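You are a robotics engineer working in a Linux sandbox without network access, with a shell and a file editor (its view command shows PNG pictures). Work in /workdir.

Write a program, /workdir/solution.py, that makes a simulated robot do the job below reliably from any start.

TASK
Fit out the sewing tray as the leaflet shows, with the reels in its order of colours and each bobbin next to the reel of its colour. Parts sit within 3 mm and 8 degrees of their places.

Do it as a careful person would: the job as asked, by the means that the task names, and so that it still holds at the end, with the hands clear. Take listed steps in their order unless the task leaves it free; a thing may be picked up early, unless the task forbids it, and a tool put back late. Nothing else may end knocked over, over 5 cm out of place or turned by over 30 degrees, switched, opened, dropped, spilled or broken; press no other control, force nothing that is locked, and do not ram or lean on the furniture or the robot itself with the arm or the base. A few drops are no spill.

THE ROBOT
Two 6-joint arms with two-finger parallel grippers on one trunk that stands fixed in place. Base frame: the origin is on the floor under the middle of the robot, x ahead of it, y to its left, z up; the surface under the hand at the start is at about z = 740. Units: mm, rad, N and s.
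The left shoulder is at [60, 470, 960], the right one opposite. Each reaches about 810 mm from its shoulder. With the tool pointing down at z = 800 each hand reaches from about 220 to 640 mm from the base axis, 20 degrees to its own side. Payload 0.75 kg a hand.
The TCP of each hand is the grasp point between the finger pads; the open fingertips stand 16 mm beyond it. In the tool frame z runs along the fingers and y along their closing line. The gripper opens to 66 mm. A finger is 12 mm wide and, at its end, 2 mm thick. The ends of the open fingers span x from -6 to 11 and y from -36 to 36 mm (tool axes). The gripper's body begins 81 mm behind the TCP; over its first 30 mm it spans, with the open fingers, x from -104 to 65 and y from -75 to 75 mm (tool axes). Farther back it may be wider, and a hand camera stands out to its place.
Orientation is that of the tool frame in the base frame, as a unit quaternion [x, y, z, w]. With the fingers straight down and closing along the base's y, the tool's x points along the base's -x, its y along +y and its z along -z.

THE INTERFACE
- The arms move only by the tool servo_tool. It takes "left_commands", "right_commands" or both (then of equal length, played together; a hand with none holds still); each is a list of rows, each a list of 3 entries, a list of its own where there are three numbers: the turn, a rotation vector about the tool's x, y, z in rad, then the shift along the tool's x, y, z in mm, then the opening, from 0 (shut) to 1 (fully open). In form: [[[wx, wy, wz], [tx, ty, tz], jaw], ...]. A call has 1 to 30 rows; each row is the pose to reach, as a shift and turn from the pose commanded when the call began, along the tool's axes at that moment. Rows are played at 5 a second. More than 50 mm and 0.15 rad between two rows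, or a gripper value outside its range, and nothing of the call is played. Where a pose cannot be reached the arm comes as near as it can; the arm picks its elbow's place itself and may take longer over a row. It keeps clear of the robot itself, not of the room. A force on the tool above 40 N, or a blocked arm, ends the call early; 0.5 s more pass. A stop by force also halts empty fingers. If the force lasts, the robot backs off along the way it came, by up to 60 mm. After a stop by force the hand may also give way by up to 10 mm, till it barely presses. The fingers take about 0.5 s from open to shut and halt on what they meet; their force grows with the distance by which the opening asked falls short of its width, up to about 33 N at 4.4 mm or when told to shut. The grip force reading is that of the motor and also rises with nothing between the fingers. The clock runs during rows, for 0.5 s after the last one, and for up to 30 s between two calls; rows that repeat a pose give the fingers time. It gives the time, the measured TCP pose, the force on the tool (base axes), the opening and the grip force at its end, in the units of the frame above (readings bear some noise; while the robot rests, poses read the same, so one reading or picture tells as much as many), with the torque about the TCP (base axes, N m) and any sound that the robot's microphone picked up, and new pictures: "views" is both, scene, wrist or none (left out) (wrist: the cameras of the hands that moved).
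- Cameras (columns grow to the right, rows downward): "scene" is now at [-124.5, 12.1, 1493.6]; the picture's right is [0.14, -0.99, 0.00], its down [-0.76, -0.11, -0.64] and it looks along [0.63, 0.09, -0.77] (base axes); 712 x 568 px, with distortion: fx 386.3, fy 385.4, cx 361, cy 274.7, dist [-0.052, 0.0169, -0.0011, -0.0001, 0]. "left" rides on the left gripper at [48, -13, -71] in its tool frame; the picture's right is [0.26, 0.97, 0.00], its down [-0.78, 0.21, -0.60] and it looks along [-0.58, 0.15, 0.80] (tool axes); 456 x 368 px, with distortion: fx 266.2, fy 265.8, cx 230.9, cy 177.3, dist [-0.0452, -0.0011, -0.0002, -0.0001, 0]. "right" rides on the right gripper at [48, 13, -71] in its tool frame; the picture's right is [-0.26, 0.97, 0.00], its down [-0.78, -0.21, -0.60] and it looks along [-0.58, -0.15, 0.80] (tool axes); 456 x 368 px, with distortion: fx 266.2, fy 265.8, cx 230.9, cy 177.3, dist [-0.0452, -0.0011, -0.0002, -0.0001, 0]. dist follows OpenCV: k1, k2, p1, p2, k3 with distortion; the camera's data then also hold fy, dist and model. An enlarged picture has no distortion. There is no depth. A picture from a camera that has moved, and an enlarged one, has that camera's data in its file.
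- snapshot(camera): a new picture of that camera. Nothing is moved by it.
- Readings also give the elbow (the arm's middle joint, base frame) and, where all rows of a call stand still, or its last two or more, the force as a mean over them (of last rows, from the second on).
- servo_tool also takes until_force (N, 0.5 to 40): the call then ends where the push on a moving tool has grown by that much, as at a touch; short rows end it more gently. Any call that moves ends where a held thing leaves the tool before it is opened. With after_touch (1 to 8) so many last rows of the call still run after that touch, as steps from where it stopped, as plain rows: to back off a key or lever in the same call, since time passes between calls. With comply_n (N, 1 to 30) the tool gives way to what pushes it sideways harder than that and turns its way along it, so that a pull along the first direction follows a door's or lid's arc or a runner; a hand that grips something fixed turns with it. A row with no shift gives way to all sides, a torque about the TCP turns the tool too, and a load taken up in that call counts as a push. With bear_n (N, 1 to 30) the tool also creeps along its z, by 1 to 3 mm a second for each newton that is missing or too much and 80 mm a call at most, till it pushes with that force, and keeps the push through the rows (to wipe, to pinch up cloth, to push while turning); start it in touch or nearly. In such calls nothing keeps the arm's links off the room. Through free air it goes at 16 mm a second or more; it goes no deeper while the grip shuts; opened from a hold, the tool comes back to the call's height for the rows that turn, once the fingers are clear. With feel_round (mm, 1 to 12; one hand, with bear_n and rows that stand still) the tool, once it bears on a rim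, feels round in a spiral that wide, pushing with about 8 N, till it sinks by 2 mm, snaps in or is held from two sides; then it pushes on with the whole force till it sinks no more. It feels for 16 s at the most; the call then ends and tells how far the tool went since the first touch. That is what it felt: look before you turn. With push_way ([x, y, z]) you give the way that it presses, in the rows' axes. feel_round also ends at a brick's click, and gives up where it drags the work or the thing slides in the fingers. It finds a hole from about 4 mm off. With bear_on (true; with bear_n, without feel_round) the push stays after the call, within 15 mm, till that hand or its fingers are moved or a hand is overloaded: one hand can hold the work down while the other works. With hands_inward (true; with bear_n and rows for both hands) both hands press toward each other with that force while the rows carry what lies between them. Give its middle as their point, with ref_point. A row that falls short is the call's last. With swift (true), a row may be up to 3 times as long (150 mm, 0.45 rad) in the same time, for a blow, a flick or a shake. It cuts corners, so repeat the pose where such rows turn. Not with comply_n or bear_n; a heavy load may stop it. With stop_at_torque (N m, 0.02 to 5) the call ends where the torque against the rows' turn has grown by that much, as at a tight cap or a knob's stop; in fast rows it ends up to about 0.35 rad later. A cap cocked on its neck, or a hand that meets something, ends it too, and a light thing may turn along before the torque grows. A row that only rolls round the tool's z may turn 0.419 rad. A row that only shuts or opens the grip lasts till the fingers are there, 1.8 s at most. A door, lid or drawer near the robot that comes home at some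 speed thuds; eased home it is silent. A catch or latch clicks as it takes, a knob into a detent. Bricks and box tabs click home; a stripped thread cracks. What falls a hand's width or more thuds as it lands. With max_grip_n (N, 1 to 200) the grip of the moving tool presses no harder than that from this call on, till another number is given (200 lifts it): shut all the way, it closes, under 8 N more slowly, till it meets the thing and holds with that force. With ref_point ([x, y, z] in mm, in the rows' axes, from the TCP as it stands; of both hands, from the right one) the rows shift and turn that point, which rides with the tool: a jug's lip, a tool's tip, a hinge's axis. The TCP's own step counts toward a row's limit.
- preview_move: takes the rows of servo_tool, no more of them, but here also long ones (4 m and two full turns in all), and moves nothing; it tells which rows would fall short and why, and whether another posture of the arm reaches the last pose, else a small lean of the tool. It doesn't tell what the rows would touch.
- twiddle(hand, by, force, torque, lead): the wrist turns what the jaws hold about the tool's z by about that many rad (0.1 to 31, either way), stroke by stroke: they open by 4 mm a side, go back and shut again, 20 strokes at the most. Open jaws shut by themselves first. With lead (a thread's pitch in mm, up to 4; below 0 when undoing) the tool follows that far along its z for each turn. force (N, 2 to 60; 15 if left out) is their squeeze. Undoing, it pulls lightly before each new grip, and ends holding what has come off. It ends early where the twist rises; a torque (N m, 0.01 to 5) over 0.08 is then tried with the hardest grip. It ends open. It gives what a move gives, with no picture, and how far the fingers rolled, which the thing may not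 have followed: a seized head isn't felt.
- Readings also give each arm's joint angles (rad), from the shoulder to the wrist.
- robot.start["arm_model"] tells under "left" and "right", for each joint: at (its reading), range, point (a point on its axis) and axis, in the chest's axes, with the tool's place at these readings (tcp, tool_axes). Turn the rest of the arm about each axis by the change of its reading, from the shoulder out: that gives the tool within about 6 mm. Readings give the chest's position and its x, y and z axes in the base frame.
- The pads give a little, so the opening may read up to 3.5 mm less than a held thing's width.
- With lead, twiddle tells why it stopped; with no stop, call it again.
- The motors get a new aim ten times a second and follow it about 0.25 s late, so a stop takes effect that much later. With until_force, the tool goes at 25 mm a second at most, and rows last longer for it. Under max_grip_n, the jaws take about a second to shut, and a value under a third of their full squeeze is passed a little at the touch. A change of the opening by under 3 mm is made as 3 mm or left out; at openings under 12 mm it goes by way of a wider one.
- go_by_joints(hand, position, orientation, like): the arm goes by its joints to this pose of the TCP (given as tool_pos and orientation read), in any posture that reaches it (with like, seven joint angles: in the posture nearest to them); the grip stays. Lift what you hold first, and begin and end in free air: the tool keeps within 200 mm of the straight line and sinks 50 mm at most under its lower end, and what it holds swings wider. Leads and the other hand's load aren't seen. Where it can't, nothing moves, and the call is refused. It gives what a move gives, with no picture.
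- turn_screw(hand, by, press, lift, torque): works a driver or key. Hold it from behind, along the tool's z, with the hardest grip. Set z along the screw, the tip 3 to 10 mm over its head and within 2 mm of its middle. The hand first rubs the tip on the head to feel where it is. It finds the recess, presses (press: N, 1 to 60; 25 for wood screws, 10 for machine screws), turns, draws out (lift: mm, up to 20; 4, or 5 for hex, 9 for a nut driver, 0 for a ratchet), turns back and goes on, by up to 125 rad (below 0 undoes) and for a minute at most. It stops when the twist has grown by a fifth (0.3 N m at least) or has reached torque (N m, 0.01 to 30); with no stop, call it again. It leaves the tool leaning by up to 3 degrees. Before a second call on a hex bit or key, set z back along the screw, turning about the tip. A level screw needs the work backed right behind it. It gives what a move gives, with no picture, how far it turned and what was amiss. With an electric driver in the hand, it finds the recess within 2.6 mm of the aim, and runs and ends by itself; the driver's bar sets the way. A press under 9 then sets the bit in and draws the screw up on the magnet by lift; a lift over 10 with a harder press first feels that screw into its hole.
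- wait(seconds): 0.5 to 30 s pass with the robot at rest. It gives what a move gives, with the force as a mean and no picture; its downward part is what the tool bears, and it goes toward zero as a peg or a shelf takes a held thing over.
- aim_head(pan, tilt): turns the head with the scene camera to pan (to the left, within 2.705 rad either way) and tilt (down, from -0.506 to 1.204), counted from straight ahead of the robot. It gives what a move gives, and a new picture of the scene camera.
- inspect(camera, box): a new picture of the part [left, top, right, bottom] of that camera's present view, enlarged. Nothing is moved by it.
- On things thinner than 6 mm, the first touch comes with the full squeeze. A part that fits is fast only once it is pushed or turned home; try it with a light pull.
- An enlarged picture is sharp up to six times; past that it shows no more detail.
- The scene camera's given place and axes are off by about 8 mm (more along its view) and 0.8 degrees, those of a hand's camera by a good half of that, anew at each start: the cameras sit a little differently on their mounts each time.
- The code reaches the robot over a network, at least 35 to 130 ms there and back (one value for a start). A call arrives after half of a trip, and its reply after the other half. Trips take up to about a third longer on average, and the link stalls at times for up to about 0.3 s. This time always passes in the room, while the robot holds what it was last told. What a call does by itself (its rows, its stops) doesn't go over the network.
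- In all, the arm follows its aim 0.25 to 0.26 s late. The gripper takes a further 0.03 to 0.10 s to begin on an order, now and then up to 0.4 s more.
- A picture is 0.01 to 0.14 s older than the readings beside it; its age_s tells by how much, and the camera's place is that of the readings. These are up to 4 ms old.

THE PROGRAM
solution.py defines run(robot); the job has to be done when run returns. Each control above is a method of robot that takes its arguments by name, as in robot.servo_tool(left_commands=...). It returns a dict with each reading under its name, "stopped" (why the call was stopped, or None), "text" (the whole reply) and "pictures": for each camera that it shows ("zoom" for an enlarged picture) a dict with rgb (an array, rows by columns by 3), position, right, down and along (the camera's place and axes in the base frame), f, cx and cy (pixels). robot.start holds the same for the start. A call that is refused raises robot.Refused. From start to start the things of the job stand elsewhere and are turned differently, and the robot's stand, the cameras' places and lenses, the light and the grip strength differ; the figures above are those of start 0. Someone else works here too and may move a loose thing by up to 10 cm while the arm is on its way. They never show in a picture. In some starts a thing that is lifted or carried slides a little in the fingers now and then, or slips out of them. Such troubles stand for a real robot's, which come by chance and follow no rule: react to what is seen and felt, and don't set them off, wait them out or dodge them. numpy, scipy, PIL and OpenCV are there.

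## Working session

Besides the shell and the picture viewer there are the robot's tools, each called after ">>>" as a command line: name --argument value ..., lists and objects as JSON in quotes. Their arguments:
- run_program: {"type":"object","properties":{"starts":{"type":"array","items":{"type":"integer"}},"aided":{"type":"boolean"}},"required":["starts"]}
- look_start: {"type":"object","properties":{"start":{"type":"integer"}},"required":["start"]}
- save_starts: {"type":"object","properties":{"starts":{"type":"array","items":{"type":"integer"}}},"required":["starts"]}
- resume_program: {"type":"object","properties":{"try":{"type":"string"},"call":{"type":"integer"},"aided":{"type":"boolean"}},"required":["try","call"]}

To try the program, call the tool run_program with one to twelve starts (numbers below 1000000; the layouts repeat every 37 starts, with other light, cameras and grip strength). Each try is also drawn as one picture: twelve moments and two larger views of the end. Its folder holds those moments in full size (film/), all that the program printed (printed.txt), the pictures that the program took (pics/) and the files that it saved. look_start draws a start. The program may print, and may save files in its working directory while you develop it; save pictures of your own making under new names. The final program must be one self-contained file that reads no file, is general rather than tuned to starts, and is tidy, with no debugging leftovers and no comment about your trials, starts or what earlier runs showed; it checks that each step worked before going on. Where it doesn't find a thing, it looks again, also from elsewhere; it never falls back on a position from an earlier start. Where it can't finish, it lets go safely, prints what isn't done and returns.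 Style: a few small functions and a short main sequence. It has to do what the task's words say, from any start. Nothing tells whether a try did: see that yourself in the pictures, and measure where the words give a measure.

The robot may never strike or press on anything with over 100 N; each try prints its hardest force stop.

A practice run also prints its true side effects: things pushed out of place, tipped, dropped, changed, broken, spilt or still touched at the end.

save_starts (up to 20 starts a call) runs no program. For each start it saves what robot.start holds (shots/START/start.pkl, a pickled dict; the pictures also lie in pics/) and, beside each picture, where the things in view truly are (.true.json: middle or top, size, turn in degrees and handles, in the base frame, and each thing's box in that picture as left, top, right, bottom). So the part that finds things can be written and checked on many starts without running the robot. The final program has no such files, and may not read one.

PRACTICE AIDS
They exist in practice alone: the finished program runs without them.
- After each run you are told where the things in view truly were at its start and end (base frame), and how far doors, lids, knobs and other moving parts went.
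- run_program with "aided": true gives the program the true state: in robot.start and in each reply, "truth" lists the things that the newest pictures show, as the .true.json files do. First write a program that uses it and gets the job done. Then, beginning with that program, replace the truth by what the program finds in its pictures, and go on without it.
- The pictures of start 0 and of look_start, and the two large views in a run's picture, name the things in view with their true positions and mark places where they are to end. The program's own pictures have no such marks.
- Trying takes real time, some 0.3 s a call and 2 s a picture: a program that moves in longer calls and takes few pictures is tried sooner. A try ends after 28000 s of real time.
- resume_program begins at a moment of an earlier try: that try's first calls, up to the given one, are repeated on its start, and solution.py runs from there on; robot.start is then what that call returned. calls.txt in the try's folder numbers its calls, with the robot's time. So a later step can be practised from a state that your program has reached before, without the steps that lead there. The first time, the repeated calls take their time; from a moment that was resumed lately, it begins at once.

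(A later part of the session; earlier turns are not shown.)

```bash
cd /workdir && ls && wc -l src/*.py
```

```text
build.sh
core.py
dev.py
devshapes.py
exp
explib.py
lk.py
pics
runs
shapefit.py
shots
solution.py
src
start0
t1.py
t10.py
t11.py
t12.py
t13.py
t14.py
t15.py
t16.py
t17.py
t18.py
t19.py
t2.py
t20.py
t21.py
t22.py
t23.py
t24.py
t25.py
t26.py
t27.py
t3.py
t4.py
t5.py
t6.py
t7.py
t8.py
t9.py
v
   72 src/10_geometry.py
  148 src/20_solids.py
  122 src/25_parts.py
  265 src/30_vision.py
   63 src/40_kinematics.py
  158 src/50_finding.py
   78 src/55_table.py
   78 src/60_arm.py
  151 src/65_hand.py
  125 src/70_planning.py
   93 src/80_handling.py
   16 src/90_main.py
 1369 total
```

```bash
cd /workdir && cat src/0*.py src/10_geometry.py src/20_solids.py src/25_parts.py
```

```text
"""Fits out the sewing tray as its leaflet shows.

The head camera finds the parts, a planner chooses hand and grip for each, and the hand's camera
guides every grip and every insertion by fitting solid models to the edges in its pictures.
Units: mm, rad, N. A pose is a 4 x 4 matrix; a twist is a shift followed by a rotation vector.
"""
import copy
import itertools
from dataclasses import dataclass

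import cv2
import numpy as np
from scipy.spatial import ConvexHull
from scipy.spatial.transform import Rotation

TABLE = 740.0
UP = np.array([0.0, 0.0, 1.0])
norm = np.linalg.norm


class Trouble(Exception):
    """A step did not work out."""


# ---------------------------------------------------------------- poses

def pose(shift=(0, 0, 0), turn=(0, 0, 0)):
    T = np.eye(4)
    T[:3, :3] = cv2.Rodrigues(np.array(turn, float))[0]
    T[:3, 3] = shift
    return T


def upright(x, y, z=TABLE, yaw=0.0):
    return pose((x, y, z), (0, 0, yaw))


def inverse(T):
    out = np.eye(4)
    out[:3, :3] = T[:3, :3].T
    out[:3, 3] = -T[:3, :3].T @ T[:3, 3]
    return out


def apply(T, points):
    return np.asarray(points, float) @ T[:3, :3].T + T[:3, 3]


def twist(T):
    return np.concatenate([T[:3, 3], Rotation.from_matrix(T[:3, :3]).as_rotvec()])


def stepped(T, step):
    return T @ pose(step[:3], step[3:])


def raised(T, height):
    return pose((0, 0, height)) @ T


def yaw_of(T):
    return np.arctan2(T[1, 0], T[0, 0])


def wrap(angle):
    return (angle + np.pi) % (2 * np.pi) - np.pi


def unit(v):
    return v / (norm(v, axis=-1, keepdims=True) + 1e-12)


# ---------------------------------------------------------------- solids

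class Hull:
    """A convex solid with flat faces."""

    def __init__(self, corners, colour):
        self.corners, self.colour = np.array(corners, float), colour
        planes = np.unique(ConvexHull(self.corners).equations.round(6), axis=0)
        self.normals, self.offsets = planes[:, :3], planes[:, 3]
        self.low, self.high = self.corners.min(0), self.corners.max(0)
        on = np.abs(self.corners @ self.normals.T + self.offsets) < 1e-3
        pairs = itertools.combinations(range(len(on)), 2)
        self.lines = [self.corners[[i, j]] for i, j in pairs if (on[i] & on[j]).sum() >= 2]

    def hit(self, eye, rays):
        """Distance along each ray (inf for a miss), the normal there and a number for the face."""
        slope = rays @ self.normals.T
        slope[slope == 0] = 1e-12
        t = -(self.normals @ eye + self.offsets) / slope
        entries = np.where(slope < 0, t, -np.inf)
        face = entries.argmax(1)
        entry = entries.max(1)
        inside = (entry < np.where(slope > 0, t, np.inf).min(1)) & (entry > 0)
        return np.where(inside, entry, np.inf), self.normals[face], face

    def edges(self, eye, spacing):
        return [line_points(a, b, spacing) for a, b in self.lines]

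    def distance(self, points):
        outside = np.maximum(np.maximum(self.low - points, points - self.high), 0)
        planes = (points @ self.normals.T + self.offsets).max(1)
        return np.where(planes > 0, np.maximum(planes, norm(outside, axis=1)), planes)


class Round:
    """An upright cylinder or cone."""

    def __init__(self, radius, z0, z1, colour, at=(0, 0), top_radius=None):
        self.at, self.z0, self.z1, self.colour = np.array(at, float), z0, z1, colour
        self.r0, self.r1 = radius, radius if top_radius is None else top_radius
        self.taper = (self.r1 - self.r0) / (z1 - z0)
        widest = max(self.r0, self.r1)
        self.low, self.high = np.r_[self.at - widest, z0], np.r_[self.at + widest, z1]

    def hit(self, eye, rays):
        o, d, dz = eye[:2] - self.at, rays[:, :2], rays[:, 2] + 1e-12
        r = self.r0 + self.taper * (eye[2] - self.z0)
        a = (d * d).sum(1) - (self.taper * dz) ** 2 + 1e-12
        b = d @ o - r * self.taper * dz
        root = b * b - a * (o @ o - r * r)
        t = (-b - np.sqrt(np.maximum(root, 0))) / a
        z = eye[2] + t * dz
        t = np.where((root > 0) & (z > self.z0) & (z < self.z1) & (t > 0), t, np.inf)
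        out = unit(o + np.minimum(t, 1e6)[:, None] * d)
        normals = unit(np.c_[out, np.full(len(t), -self.taper)])
        level, radius, sign = (self.z1, self.r1, 1) if eye[2] > self.z1 else (self.z0, self.r0, -1)
        t_end = (level - eye[2]) / dz
        end = (t_end > 0) & (t_end < t) & (norm(o + t_end[:, None] * d, axis=1) < radius)
        normals[end] = sign * UP
        return np.where(end, t_end, t), normals, end.astype(int)

    def edges(self, eye, spacing):
        found = []
        for z, r in ((self.z0, self.r0), (self.z1, self.r1)):
            a = np.linspace(0, 2 * np.pi, int(np.clip(2 * np.pi * r / spacing, 12, 48)), endpoint=False)
            ring = np.c_[np.cos(a), np.sin(a), 0 * a]
            found.append((np.r_[self.at, z] + r * ring, np.cross(UP, ring)))
        o = eye[:2] - self.at
        cosine = (self.r0 + self.taper * (eye[2] - self.z0)) / (norm(o) + 1e-9)
        if abs(cosine) < 1 and self.z1 - self.z0 > 1:
            for a in np.arctan2(o[1], o[0]) + np.arccos(cosine) * np.array([-1, 1]):
                out = np.array([np.cos(a), np.sin(a)])
                found.append(line_points(np.r_[self.at + self.r0 * out, self.z0],
                                         np.r_[self.at + self.r1 * out, self.z1], spacing))
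        return found

    def distance(self, points):
        z = points[:, 2]
        side = norm(points[:, :2] - self.at, axis=1) - self.r0 - self.taper * (z.clip(self.z0, self.z1) - self.z0)
        end = np.maximum(self.z0 - z, z - self.z1)
        return np.hypot(np.maximum(side, 0), np.maximum(end, 0)) + np.minimum(np.maximum(side, end), 0)


def box(xs, ys, zs, colour):
    return Hull(list(itertools.product(xs, ys, zs)), colour)


def disc(radius, z, colour, at=(0, 0), layer=1):
    """A round mark or the mouth of a hole on a top face."""
    return Round(radius, z - 0.01, z + 0.01 * layer, colour, at)


def line_points(a, b, spacing):
    count = max(1, int(norm(b - a) / spacing + 0.5))
    share = (np.arange(count) + 0.5) / count
    return a + share[:, None] * (b - a), np.tile(unit(b - a), (count, 1))


def rays_near(low, high, eye, rays):
    """Which rays pass through a bounding box."""
    t0, t1 = (low - eye) / (rays + 1e-12), (high - eye) / (rays + 1e-12)
    leave = np.maximum(t0, t1).min(1)
    return np.flatnonzero((np.minimum(t0, t1).max(1) <= leave + 1e-6) & (leave > 0))


class Body:
    """Solids that move together. A body that rides on a carrier moves with that."""

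    def __init__(self, name, solids, at=None):
        self.name, self.solids, self.carrier, self.local = name, solids, None, at
        self.low = np.min([s.low for s in solids], 0)
        self.high = np.max([s.high for s in solids], 0)
        self.middle, self.reach = (self.low + self.high) / 2, norm(self.high - self.low) / 2

    @property
    def pose(self):
        return self.carrier.pose @ self.local if self.carrier else self.local

    @pose.setter
    def pose(self, at):
        self.local = inverse(self.carrier.pose) @ at if self.carrier else at

    def ride(self, carrier):
        at, self.carrier = self.pose, carrier
        self.pose = at

    def rides_on(self, other):
        return self.carrier is other or isinstance(self.carrier, Body) and self.carrier.rides_on(other)

    def centre(self):
        return apply(self.pose, self.middle)

    def corners(self):
        return apply(self.pose, list(itertools.product(*zip(self.low, self.high))))


def clearance(points, bodies, far=20):
    """How far each point is from the table and the bodies, exact up to the given distance."""
    flat = points.reshape(-1, 3)
    gaps = np.minimum(flat[:, 2] - TABLE, far)
    for body in bodies:
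        corners = body.corners()
        near = np.flatnonzero(flat[:, 2] < corners[:, 2].max() + far)
        near = near[((flat[near] > corners.min(0) - far) & (flat[near] < corners.max(0) + far)).all(1)]
        local = apply(inverse(body.pose), flat[near])
        for solid in body.solids if len(near) else ():
            gaps[near] = np.minimum(gaps[near], solid.distance(local))
    return gaps.reshape(points.shape[:-1])
# ---------------------------------------------------------------- the things of the job

COLOURS = {name: np.array(rgb, float) for name, rgb in dict(
    table=(110, 130, 140), tray=(150, 114, 72), felt=(62, 79, 69), wood=(180, 160, 116), ply=(197, 188, 145),
    walnut=(80, 60, 46), steel=(135, 140, 128), brass=(122, 108, 52), hole=(40, 32, 22), paper=(245, 253, 245),
    red=(152, 52, 51), blue=(52, 80, 142), yellow=(190, 165, 49), green=(62, 120, 62), purple=(96, 67, 120),
    pink=(200, 128, 155), white=(200, 207, 195), teal=(68, 114, 145), plush=(135, 68, 72),
    tape=(180, 183, 140), finger=(35, 35, 35)).items()}
THREADS = ('red', 'blue', 'yellow', 'green', 'purple')
COLOURS.update({'dark ' + thread: 0.35 * COLOURS[thread] for thread in THREADS})
FLOOR, RIM, PITCH, ROW, SLOTS = 7.0, 31.0, 34.0, 30.0, (27.5, 87.5)
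BLOCK_HOLE, BLOCK_PEG = (11.0, 11.0), (-12.0, -12.0)
ROUND = 24


def between_slots(half, slots):
    """The stretches from -half to half that are left by slots of 6 mm."""
    return np.reshape([-half, *(s + d for s in slots for d in (-3, 3)), half], (-1, 2))


def tray_solids():
    """x runs toward the square cells, y toward the row of pegs."""
    solids = [box((-154, 154), (-66.5, 66.5), (0, FLOOR - 0.02), 'tray'),
              box((-145, 145), (-57.5, 57.5), (FLOOR - 0.02, FLOOR), 'felt')]
    for k in (-1, 1):
        walls = ((-154, 154), (57.5 * k, 66.5 * k)), ((145 * k, 154 * k), (-57.5, 57.5))
        slots = [((x - 3, x + 3), (57.48 * k, 61.5 * k)) for x in SLOTS] + [((144.98 * k, 149 * k), (-3, 3))]
        solids += [box(xs, ys, (FLOOR, RIM - 0.04), 'tray') for xs, ys in walls]
        solids += [box(xs, ys, (FLOOR, RIM - 0.02), 'walnut') for xs, ys in slots]
    return (solids + [Round(2.65, FLOOR, 42, 'wood', (PITCH * i - 128, ROW)) for i in range(5)]
            + [Round(3, FLOOR, 18.4, 'wood', (x, -ROW)) for x in (-111, -9)])


def divider_solids(half, notches, whole, notched):
    return ([box((-half, half), (-2.5, 2.5), whole, 'ply')]
            + [box(xs, (-2.5, 2.5), notched, 'ply') for xs in between_slots(half, notches)])


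def rack_solids():
    return ([box((-45, 45), (-52, 52), (0, 5), 'walnut')]
            + [box((-45, 45), ys, (5, 12.1), 'walnut') for ys in between_slots(52, (-40, 0, 40))])


def leaflet_solids():
    """The board stands in the y-z plane, with its print toward -x; of that, the tray as seen from above."""
    return [box((0, 3), (-210, 210), (0, 300), 'paper'), box((-0.02, 0), (-197, -58), (14, 74), 'tray'),
            box((-0.04, 0), (-193, -62), (18, 70), 'felt')]


class Part(Body):
    """A thing with a seat on a base.

    width is what the fingers span, level how high their tips are, and offsets where along x they may hold.
    entry is the height over its seat at which it first meets something, play its freedom there.
    sides is the number of turns about z that leave it alike.
    """

    def __init__(self, name, solids, base, seat, width, level, entry, play=0.5, sides=ROUND, offsets=(0,)):
        super().__init__(name, solids)
        self.base, self.seat, self.width, self.level = base, seat, width, level
        self.entry, self.play, self.sides, self.offsets = entry, play, sides, offsets

    def twins(self, at):
        """The poses that look the same as this one."""
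        return at @ np.array([pose(turn=(0, 0, 2 * np.pi * i / self.sides)) for i in range(self.sides)])

    def headings(self):
        """Turns about the vertical that are close enough together to find the part by."""
        return yaws(*{ROUND: (1,), 2: (12,)}.get(self.sides, (4, np.pi / 2) if self.reach < 60 else (36, 2 * np.pi)))

    def goal(self):
        return self.base.pose @ self.seat


def make_dividers(tray):
    long = Part('long divider', divider_solids(148.5, SLOTS, (0, 11.5), (11.5, 24)), tray, upright(0, 0, FLOOR),
                width=5, level=11, entry=24, sides=1, offsets=(0, -25, -50, 50, -75, 70))
    return [long] + [Part('short divider', divider_solids(61, [0], (12.5, 24), (0, 12.5)), tray,
                          upright(x, 0, FLOOR, np.pi / 2), width=5, level=12, entry=24, sides=2,
                          offsets=(-19, 19, -32, 32)) for x in SLOTS]


def make_reel(thread, tray, place):
    solids = [Round(13.4, 0, 3.2, 'wood'), Round(12.76, 3.2, 38.8, thread), Round(13.4, 38.8, 42, 'wood'),
              disc(10.9, 42, thread), disc(4.8, 42, 'wood', layer=2), disc(3, 42, 'hole', layer=3)]
    return Part(thread + ' reel', solids, tray, upright(PITCH * place - 128, ROW, FLOOR), width=26.8, level=28, entry=35)


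def make_rail(tray):
    solids = [box((-81, 81), (-13, 13), (0, 33), 'wood')] + [Round(2.3, 33, 43, 'steel', (PITCH * i, 0)) for i in range(-2, 3)]
    return Part('rail', solids, tray, upright(-60, -ROW, FLOOR), width=26, level=20, entry=11.4, sides=2,
                offsets=(0, -17, 17, -34, 34, -51, 51))


def make_bobbin(thread, tray, place):
    return Part(thread + ' bobbin', [Round(10.1, 0, 12, thread), disc(3, 12, 'dark ' + thread)], tray,
                upright(PITCH * place - 128, -ROW, FLOOR + 33), width=20.2, level=3, entry=10)


def make_tubs(tray):
    """The three round things that stand loose in cells."""
    ribbon = [Round(23, 0, 2, 'white'), Round(21.4, 2, 40.5, 'pink'), Round(23, 40.5, 42.5, 'white'),
              disc(15.9, 42.5, 'pink'), disc(5, 42.5, 'white', layer=2)]
    canister = [Round(22.7, 0, 3.8, 'steel'), Round(22.7, 3.8, 35.8, 'teal'), Round(22.7, 35.8, 48.5, 'steel'),
                disc(19, 48.5, 'teal')]
    pincushion = [Round(22.7, 0, 36, 'walnut'), Round(21.5, 36, 42, 'plush', top_radius=20.5),
                  Round(20.5, 42, 48, 'plush', top_radius=14), Round(14, 48, 51, 'plush', top_radius=4)]
    return [Part('pincushion', pincushion, tray, upright(57.5, ROW, FLOOR), width=45.4, level=27, entry=24, play=4),
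            Part('canister', canister, tray, upright(117.5, ROW, FLOOR), width=45.4, level=33, entry=24, play=4),
            Part('ribbon', ribbon, tray, upright(57.5, -ROW, FLOOR), width=46, level=29, entry=24, play=4)]


def make_stand(tray):
    """The block and the two things that it holds."""
    solids = [box((-26.3, 26.3), (-26.3, 26.3), (0, 35.6), 'walnut'), disc(8.6, 35.6, 'hole', BLOCK_HOLE),
              Round(5.4, 35.6, 47.7, 'wood', BLOCK_PEG)]
    block = Part('block', solids, tray, upright(117.5, -ROW, FLOOR), width=52.6, level=26.5, entry=24, play=1.2, sides=1)
    thimble = [Round(9.5, 0, 1.7, 'brass'), Round(8.6, 1.7, 19, 'brass', top_radius=7.1),
               Round(7.1, 19, 21, 'brass', top_radius=6)]
    case = [Round(7.9, 0, 46, 'wood'), Round(7.9, 46, 51, 'teal'), Round(7.9, 51, 58.6, 'wood')]
    return [block, Part('thimble', thimble, block, upright(*BLOCK_PEG, 35.6), width=16.4, level=6, entry=12),
            Part('needle case', case, block, upright(*BLOCK_HOLE, 15.6), width=15.8, level=44, entry=20)]cat: 'src/0*.py': No such file or directory
```

```bash
cd /workdir && cat src/30_vision.py src/40_kinematics.py
```

```text
# ---------------------------------------------------------------- fitting models to pictures

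class View:
    """A picture without distortion, and the pose of the camera that took it."""

    def __init__(self, picture, at=None):
        self.pose = camera_pose(picture) if at is None else at
        self.show(picture)

    def show(self, picture):
        self.f, self.middle = float(picture['f']), np.array([picture['cx'], picture['cy']]) - 0.5
        self.rgb = np.asarray(picture['rgb'], np.float32)
        self.size = np.array(self.rgb.shape[1::-1])
        if picture.get('dist') is not None:
            self.rgb = self.undistorted(picture)
        self.gain, self.kept = np.ones(3), {}

    def undistorted(self, picture):
        (cx, cy), f = self.middle, self.f
        lens = np.array([[f, 0, cx], [0, picture.get('fy', f), cy], [0, 0, 1]])
        ideal = np.array([[f, 0, cx], [0, f, cy], [0, 0, 1]])
        maps = cv2.initUndistortRectifyMap(lens, np.array(picture['dist'], float), None, ideal,
                                           tuple(map(int, self.size)), cv2.CV_32FC1)
        return cv2.remap(self.rgb, *maps, cv2.INTER_CUBIC, borderMode=cv2.BORDER_REPLICATE)

    def project(self, points):
        p = apply(inverse(self.pose), points)
        return self.middle + self.f * p[..., :2] / np.maximum(p[..., 2:], 1)

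    def rays(self, pixels):
        flat = (np.asarray(pixels, float) - self.middle) / self.f
        return unit(np.concatenate([flat, np.ones_like(flat[..., :1])], -1)) @ self.pose[:3, :3].T

    def on_level(self, pixels, z):
        rays = self.rays(pixels)
        return self.pose[:3, 3] + rays * (z - self.pose[2, 3]) / rays[..., 2:]

    def shows(self, pixels, margin=3):
        return np.all((pixels > margin) & (pixels < self.size - 1 - margin), axis=-1)

    def softened(self, blur):
        """The blurred picture and its tones."""
        key = blur, *self.gain
        if key not in self.kept:
            soft = cv2.GaussianBlur(self.rgb, (0, 0), blur)
            self.kept[key] = soft, tones(soft / self.gain.astype(np.float32))

    def expects(self, colours):
        """The tones that these colours have in the picture."""
        return tones(np.minimum(colours, 255 / self.gain))


def tones(rgb):
    """Colour relative to the table's, with little weight on brightness."""
    level = np.log((np.maximum(rgb, 0) + 14) / (COLOURS['table'] + 14).astype(np.float32))
    return (level - 0.2 * (level[..., :1] + level[..., 1:2] + level[..., 2:])).astype(np.float32)


def camera_pose(picture):
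    axes = np.array([picture['right'], picture['down'], picture['along']], float).T
    return pose(picture['position'], Rotation.from_matrix(axes).as_rotvec())


def sample(image, pixels):
    """The image's values at an n x m array of pixels."""
    return cv2.remap(image, pixels.astype(np.float32), None, cv2.INTER_LINEAR, borderMode=cv2.BORDER_CONSTANT)


def cast(view, pixels, bodies):
    """What the model shows at these pixels: depth, colour, and which body (-1 for the table)."""
    eye, rays = view.pose[:3, 3], view.rays(pixels)
    depth = np.where(rays[:, 2] < -0.01, (TABLE - 0.3 - eye[2]) / np.minimum(rays[:, 2], -0.01), 1e5)
    colour, rise = np.tile(COLOURS['table'], (len(rays), 1)), np.ones(len(rays))
    which = np.full(len(rays), -1)
    for i, body in enumerate(bodies):
        local_eye, local = apply(inverse(body.pose), eye), rays @ body.pose[:3, :3]
        near = rays_near(body.low, body.high, local_eye, local)
        for solid in body.solids if len(near) else ():
            some = near[rays_near(solid.low, solid.high, local_eye, local[near])]
            if len(some):
                t, normals, _ = solid.hit(local_eye, local[some])
                first = t < depth[some]
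                some = some[first]
                depth[some], which[some], colour[some] = t[first], i, COLOURS[solid.colour]
                rise[some] = normals[first] @ body.pose[2, :3]
    return depth, colour * (0.6 + 0.4 * rise.clip(-0.3, 1))[:, None], which


@dataclass
class Edges:
    """Points on the visible edges of some bodies, each in the frame of its body."""
    owner: np.ndarray
    points: np.ndarray
    tangents: np.ndarray
    change: np.ndarray = None
    tone: np.ndarray = None
    weight: np.ndarray = None

    def only(self, keep):
        return Edges(*(None if a is None else a[keep] for a in vars(self).values()))

    def placed(self, view, bodies):
        """The points in the base frame, their pixels, and the edges' normals in the picture."""
        poses = np.array([body.pose for body in bodies])[self.owner]
        world = np.einsum('nij,nj->ni', poses[:, :3, :3], self.points) + poses[:, :3, 3]
        pixels = view.project(world)
        along = unit(view.project(world + 0.1 * np.einsum('nij,nj->ni', poses[:, :3, :3], self.tangents)) - pixels)
        return world, pixels, along[:, ::-1] * (1, -1)


def visible_edges(view, bodies, scene, spacing=7.0):
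    """The edges of the bodies that the scene leaves in sight, with the change of colour across them."""
    eye, parts = view.pose[:3, 3], []
    for i, body in enumerate(bodies):
        step = spacing * max(norm(body.centre() - eye), 60) / view.f
        local_eye = apply(inverse(body.pose), eye)
        parts += [(np.full(len(p), i), p, t) for s in body.solids for p, t in s.edges(local_eye, step)]
    edges = Edges(*map(np.concatenate, zip(*parts)))
    world, pixels, _ = edges.placed(view, bodies)
    edges = edges.only(view.shows(pixels) & ((world - eye) @ view.pose[:3, 2] > 20))
    world, pixels, _ = edges.placed(view, bodies)
    edges = edges.only(cast(view, pixels, scene)[0] > norm(world - eye, axis=1) - 0.8)
    world, pixels, normals = edges.placed(view, bodies)
    sides = pixels + np.array([-2.4, -0.4, 0.4, 2.4])[:, None, None] * normals
    depth, colour, which = cast(view, sides.reshape(-1, 2), scene)
    depth, tone, which = depth.reshape(4, -1), view.expects(colour).reshape(4, -1, 3), which.reshape(4, -1)
    edges.change, edges.tone = tone[2] - tone[1], (tone[2] + tone[1]) / 2
    strength = norm(edges.change, axis=1)
    clutter = norm(tone[0] - tone[1], axis=1) + norm(tone[3] - tone[2], axis=1)
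    edges.weight = (strength / (0.12 + strength + 2 * clutter)) ** 2
    own = np.array([scene.index(body) for body in bodies])[edges.owner]
    foreign = ((which != own) & (depth < norm(world - eye, axis=1) - 6)).any(0)
    return edges.only((strength > 0.1) & ~foreign & (which[1:3] == own).any(0))


def dot(a, b):
    return np.einsum('...i,...i->...', a, b)


def likeness(view, edges, pixels, normals, blur):
    """How well the colours on both sides of n x m pixels agree with those of each edge, from 0 to 1."""
    before, after = (sample(view.softened(blur)[1], pixels + k * (0.8 + blur) * normals[:, None]) for k in (-1, 1))
    change, expected, tone = after - before, edges.change[:, None], edges.tone[:, None]
    along, off = np.maximum(dot(change, expected), 0), (before + after) / 2 - tone
    size, slack = dot(expected, expected), 0.15 + 0.3 * dot(tone, tone)
    return along ** 2 / (size * dot(change, change) + 1e-9) * np.tanh(4 * along / size) / (1 + (dot(off, off) / slack) ** 2)


def best_shift(view, edges, bodies, radius):
    """The shift of the whole model in the picture that fits best, and its score."""
    step = max(1.0, radius / 14)
    line = np.arange(-radius, radius + 0.1, step)
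    shifts = np.stack(np.meshgrid(line, line), -1).reshape(-1, 2)
    edges = edges.only(slice(None, None, max(1, len(edges.owner) // 200)))
    _, pixels, normals = edges.placed(view, bodies)
    found = likeness(view, edges, pixels[:, None] + shifts, normals, round(0.8 * step))
    scores = edges.weight @ found / edges.weight.sum()
    scores *= 1 - 0.1 * (norm(shifts, axis=1) / radius) ** 2
    return shifts[scores.argmax()], scores.max()


def search(view, bodies, scene, radius, nudges=(np.zeros(6),), mover=None, slide=False):
    """Tries nudges of the camera (or of a mover) with every shift in the picture, and takes the best."""
    edges, mover = visible_edges(view, bodies, scene), mover or view
    if len(edges.owner) < 8:
        return 0.0
    first, found = mover.pose, []
    for nudge in nudges:
        mover.pose = stepped(first, nudge)
        found.append((*best_shift(view, edges, bodies, radius), mover.pose))
    shift, score, mover.pose = max(found, key=lambda f: f[1])
    depth = np.median((edges.placed(view, bodies)[0] - view.pose[:3, 3]) @ view.pose[:3, 2])
    if mover is not view:
        mover.pose = pose(view.pose[:3, :2] @ shift * depth / view.f) @ mover.pose
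    elif slide:
        view.pose = view.pose @ pose(np.r_[-shift * depth / view.f, 0])
    else:
        view.pose = view.pose @ pose(turn=np.r_[shift[1], -shift[0], 0] / view.f)
    return score


def edge_offsets(view, edges, pixels, normals, radius):
    """How far along its normal each edge lies in the picture, and how clearly."""
    line = np.arange(-np.ceil(radius) - 1.5, np.ceil(radius) + 2)
    across = pixels[:, None] + line[:, None] * normals[:, None]
    slope = norm(np.diff(sample(view.softened(0.7)[0], across), axis=1), axis=2)
    before, here, after = slope[:, :-2], slope[:, 1:-1], slope[:, 2:]
    places = line[1:-2] + 0.5
    clear = likeness(view, edges, pixels[:, None] + places[:, None] * normals[:, None], normals, 0.7)
    clear *= (here >= before) & (here > after)
    at = np.arange(len(slope)), (clear * here ** 0.3 * np.exp(-0.6 * (places / radius) ** 2)).argmax(1)
    between = 0.5 * (before[at] - after[at]) / np.minimum(before[at] - 2 * here[at] + after[at], -1e-9)
    return places[at[1]] + between.clip(-1, 1), (3 * clear[at] - 0.3).clip(0, 1)


def edge_jacobian(view, edges, bodies, world, normals):
    """How each edge moves along its normal with the twists of the camera and of the bodies."""
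    p = apply(inverse(view.pose), world)
    slope = np.c_[normals, -(normals * p[:, :2]).sum(1) / p[:, 2]] * (view.f / p[:, 2:])
    rows = np.zeros((len(p), len(bodies) + 1, 6))
    rows[:, 0] = -np.c_[slope, np.cross(p, slope)]
    axes = np.array([body.pose[:3, :3] for body in bodies])[edges.owner]
    local = np.einsum('ni,nij->nj', slope @ view.pose[:3, :3].T, axes)
    rows[np.arange(len(p)), edges.owner + 1] = np.c_[local, np.cross(edges.points, local)]
    return rows.reshape(len(p), -1)


def stiffness(shift, turn):
    """The inverse covariance of a twist from its spreads; a spread of 0 holds it fast."""
    spreads = np.r_[np.broadcast_to(shift, 3), np.broadcast_to(turn, 3)]
    return np.diag(1 / np.maximum(spreads, [1e-3] * 3 + [1e-5] * 3) ** 2)


FAST = stiffness(0, 0)


@dataclass
class Fit:
    """For each body the share of its edges that were found and their number; what is known of the camera."""
    support: np.ndarray
    count: np.ndarray
    camera: np.ndarray
    knowledge: list


def fit(view, bodies, scene, priors, radii=(8, 4, 2.5), means=None, spacing=7.0):
    """Moves the camera and the bodies till their edges lie on the picture's; priors lists the camera first."""
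    movers = [view] + bodies
    means = means or [mover.pose.copy() for mover in movers]
    prior = np.zeros((6 * len(movers),) * 2)
    for i, block in enumerate(priors):
        prior[6 * i:6 * i + 6, 6 * i:6 * i + 6] = block
    for radius in radii:
        edges = visible_edges(view, bodies, scene, spacing)
        if len(edges.owner) < 4:
            return Fit(np.zeros(len(bodies)), np.zeros(len(bodies)), priors[0], priors[1:])
        for scale in (0.5 * radius, 0.3 * radius, 0.22 * radius):
            world, pixels, normals = edges.placed(view, bodies)
            offsets, clear = edge_offsets(view, edges, pixels, normals, radius)
            rows = edge_jacobian(view, edges, bodies, world, normals)
            drift = np.concatenate([twist(inverse(m) @ mover.pose) for m, mover in zip(means, movers)])
            step = np.zeros(len(drift))
            for widening in (2, 1.4, 1, 1):
                weights = edges.weight * clear / (1 + ((offsets - rows @ step) / (scale * widening)) ** 2) ** 2
                weighted = rows.T * weights / (0.5 + scale) ** 2
                knowledge = weighted @ rows + prior
                step = np.linalg.solve(knowledge, weighted @ offsets - prior @ drift)
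            for mover, at in zip(movers, [stepped(m.pose, s) for m, s in zip(movers, step.reshape(-1, 6))]):
                mover.pose = at
    agree = edges.weight * clear * (np.abs(offsets - rows @ step) < 1.2)
    count = np.bincount(edges.owner, edges.weight, len(bodies))
    spread = np.linalg.inv(knowledge)
    blocks = [np.linalg.inv(spread[i:i + 6, i:i + 6]) for i in range(0, len(spread), 6)]
    return Fit(np.bincount(edges.owner, agree, len(bodies)) / (count + 1e-9), count, blocks[0], blocks[1:])


def match_gain(view, scene):
    """Takes the picture's brightness and colour cast from the model's surfaces."""
    grid = np.stack(np.meshgrid(*(np.linspace(0.05, 0.95, 24) * n for n in view.size)), -1)
    depth, colour, _ = cast(view, grid.reshape(-1, 2), scene)
    lit = (colour.max(1) > 60) & (depth < np.percentile(depth, 75))
    view.gain = np.median(sample(view.rgb, grid).reshape(-1, 3)[lit] / colour[lit], axis=0).clip(0.2, 3)


# ---------------------------------------------------------------- kinematics

SIDE = dict(left=1, right=-1)
UPPER_ARM, FOREARM, WRIST = np.array([59.5, 300.0]), 300.0, 199.8
JOINT_LOW = np.array([-2.0, -1.2, 0.33, -1.9, 0.25, -3.0])
JOINT_HIGH = np.array([2.0, 1.21, 2.9, 1.9, 2.15, 3.0])


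def shoulder(side):
    return np.array([60.0, 470.0 * SIDE[side], 960.0])


def joint_frames(side, q):
    """The frame after each of the six joints, then the tool's. Both arms count their joints like the right one."""
    offsets = [shoulder(side), (0, 0, 0), (UPPER_ARM[0], 0, UPPER_ARM[1]), (0, 0, FOREARM), (0, 0, 0), (0, 0, 0)]
    frames = [np.eye(4)]
    for offset, axis, angle in zip(offsets, (2, 1, 1, 2, 1, 2), q):
        frames.append(frames[-1] @ pose(offset, np.eye(3)[axis] * angle))
    return frames[1:] + [frames[-1] @ pose((0, 0, WRIST))]


def forward(side, q):
    return joint_frames(side, q)[-1]


def jacobian(side, q):
    """The tool's twist, in its own frame, for a turn of each joint."""
    *frames, tool = joint_frames(side, q)
    axes = np.array([frame[:3, axis] for frame, axis in zip(frames, (2, 1, 1, 2, 1, 2))])
    shifts = np.cross(axes, tool[:3, 3] - np.array([frame[:3, 3] for frame in frames]))
    return np.r_[(shifts @ tool[:3, :3]).T, (axes @ tool[:3, :3]).T]


def joints_for(side, tool):
    """Joint angles for one or many tool poses, elbow up; nan where out of reach."""
    x, y, z = np.moveaxis(tool[..., :3, 3] - WRIST * tool[..., :3, 2] - shoulder(side), -1, 0)
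    out, upper = np.hypot(x, y), norm(UPPER_ARM)
    with np.errstate(invalid='ignore'):
        bend = np.arccos((out ** 2 + z ** 2 - upper ** 2 - FOREARM ** 2) / (2 * upper * FOREARM))
    lean = np.arctan2(out, z) - np.arctan2(FOREARM * np.sin(bend), upper + FOREARM * np.cos(bend))
    waist, kink = np.arctan2(y, x), np.arctan2(*UPPER_ARM)
    c, s, cp, sp = np.cos(waist), np.sin(waist), np.cos(lean + bend), np.sin(lean + bend)
    forearm = np.stack([c * cp, s * cp, -sp, -s, c, 0 * c, c * sp, s * sp, cp], -1).reshape(np.shape(c) + (3, 3))
    w = forearm @ tool[..., :3, :3]
    return np.stack([waist, lean - kink, bend + kink, np.arctan2(w[..., 1, 2], w[..., 0, 2]),
                     np.arccos(w[..., 2, 2].clip(-1, 1)), np.arctan2(w[..., 2, 1], -w[..., 2, 0])], -1)


def joint_room(q):
    """How far the joints stay from their limits; below 0 for a posture that cannot be taken."""
    return np.nan_to_num(np.minimum(q - JOINT_LOW, JOINT_HIGH - q).min(-1), nan=-1)


def read_pose(reply, side):
    return pose(reply[side + '_tool_pos'], Rotation.from_quat(reply[side + '_orientation']).as_rotvec())


def read_joints(reply, side):
    """The joint readings, made finer by the reading of the tool's pose."""
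    q = np.delete(reply[side + '_joint angles'], 2) * np.where([1, 0, 0, 1, 0, 1], -SIDE[side], 1)
    rows, weights = jacobian(side, q), stiffness(0.06, 6e-4)
    miss = twist(inverse(forward(side, q)) @ read_pose(reply, side))
    return q + np.linalg.solve(rows.T @ weights @ rows + np.eye(6) / 3e-4 ** 2, rows.T @ weights @ miss)
```

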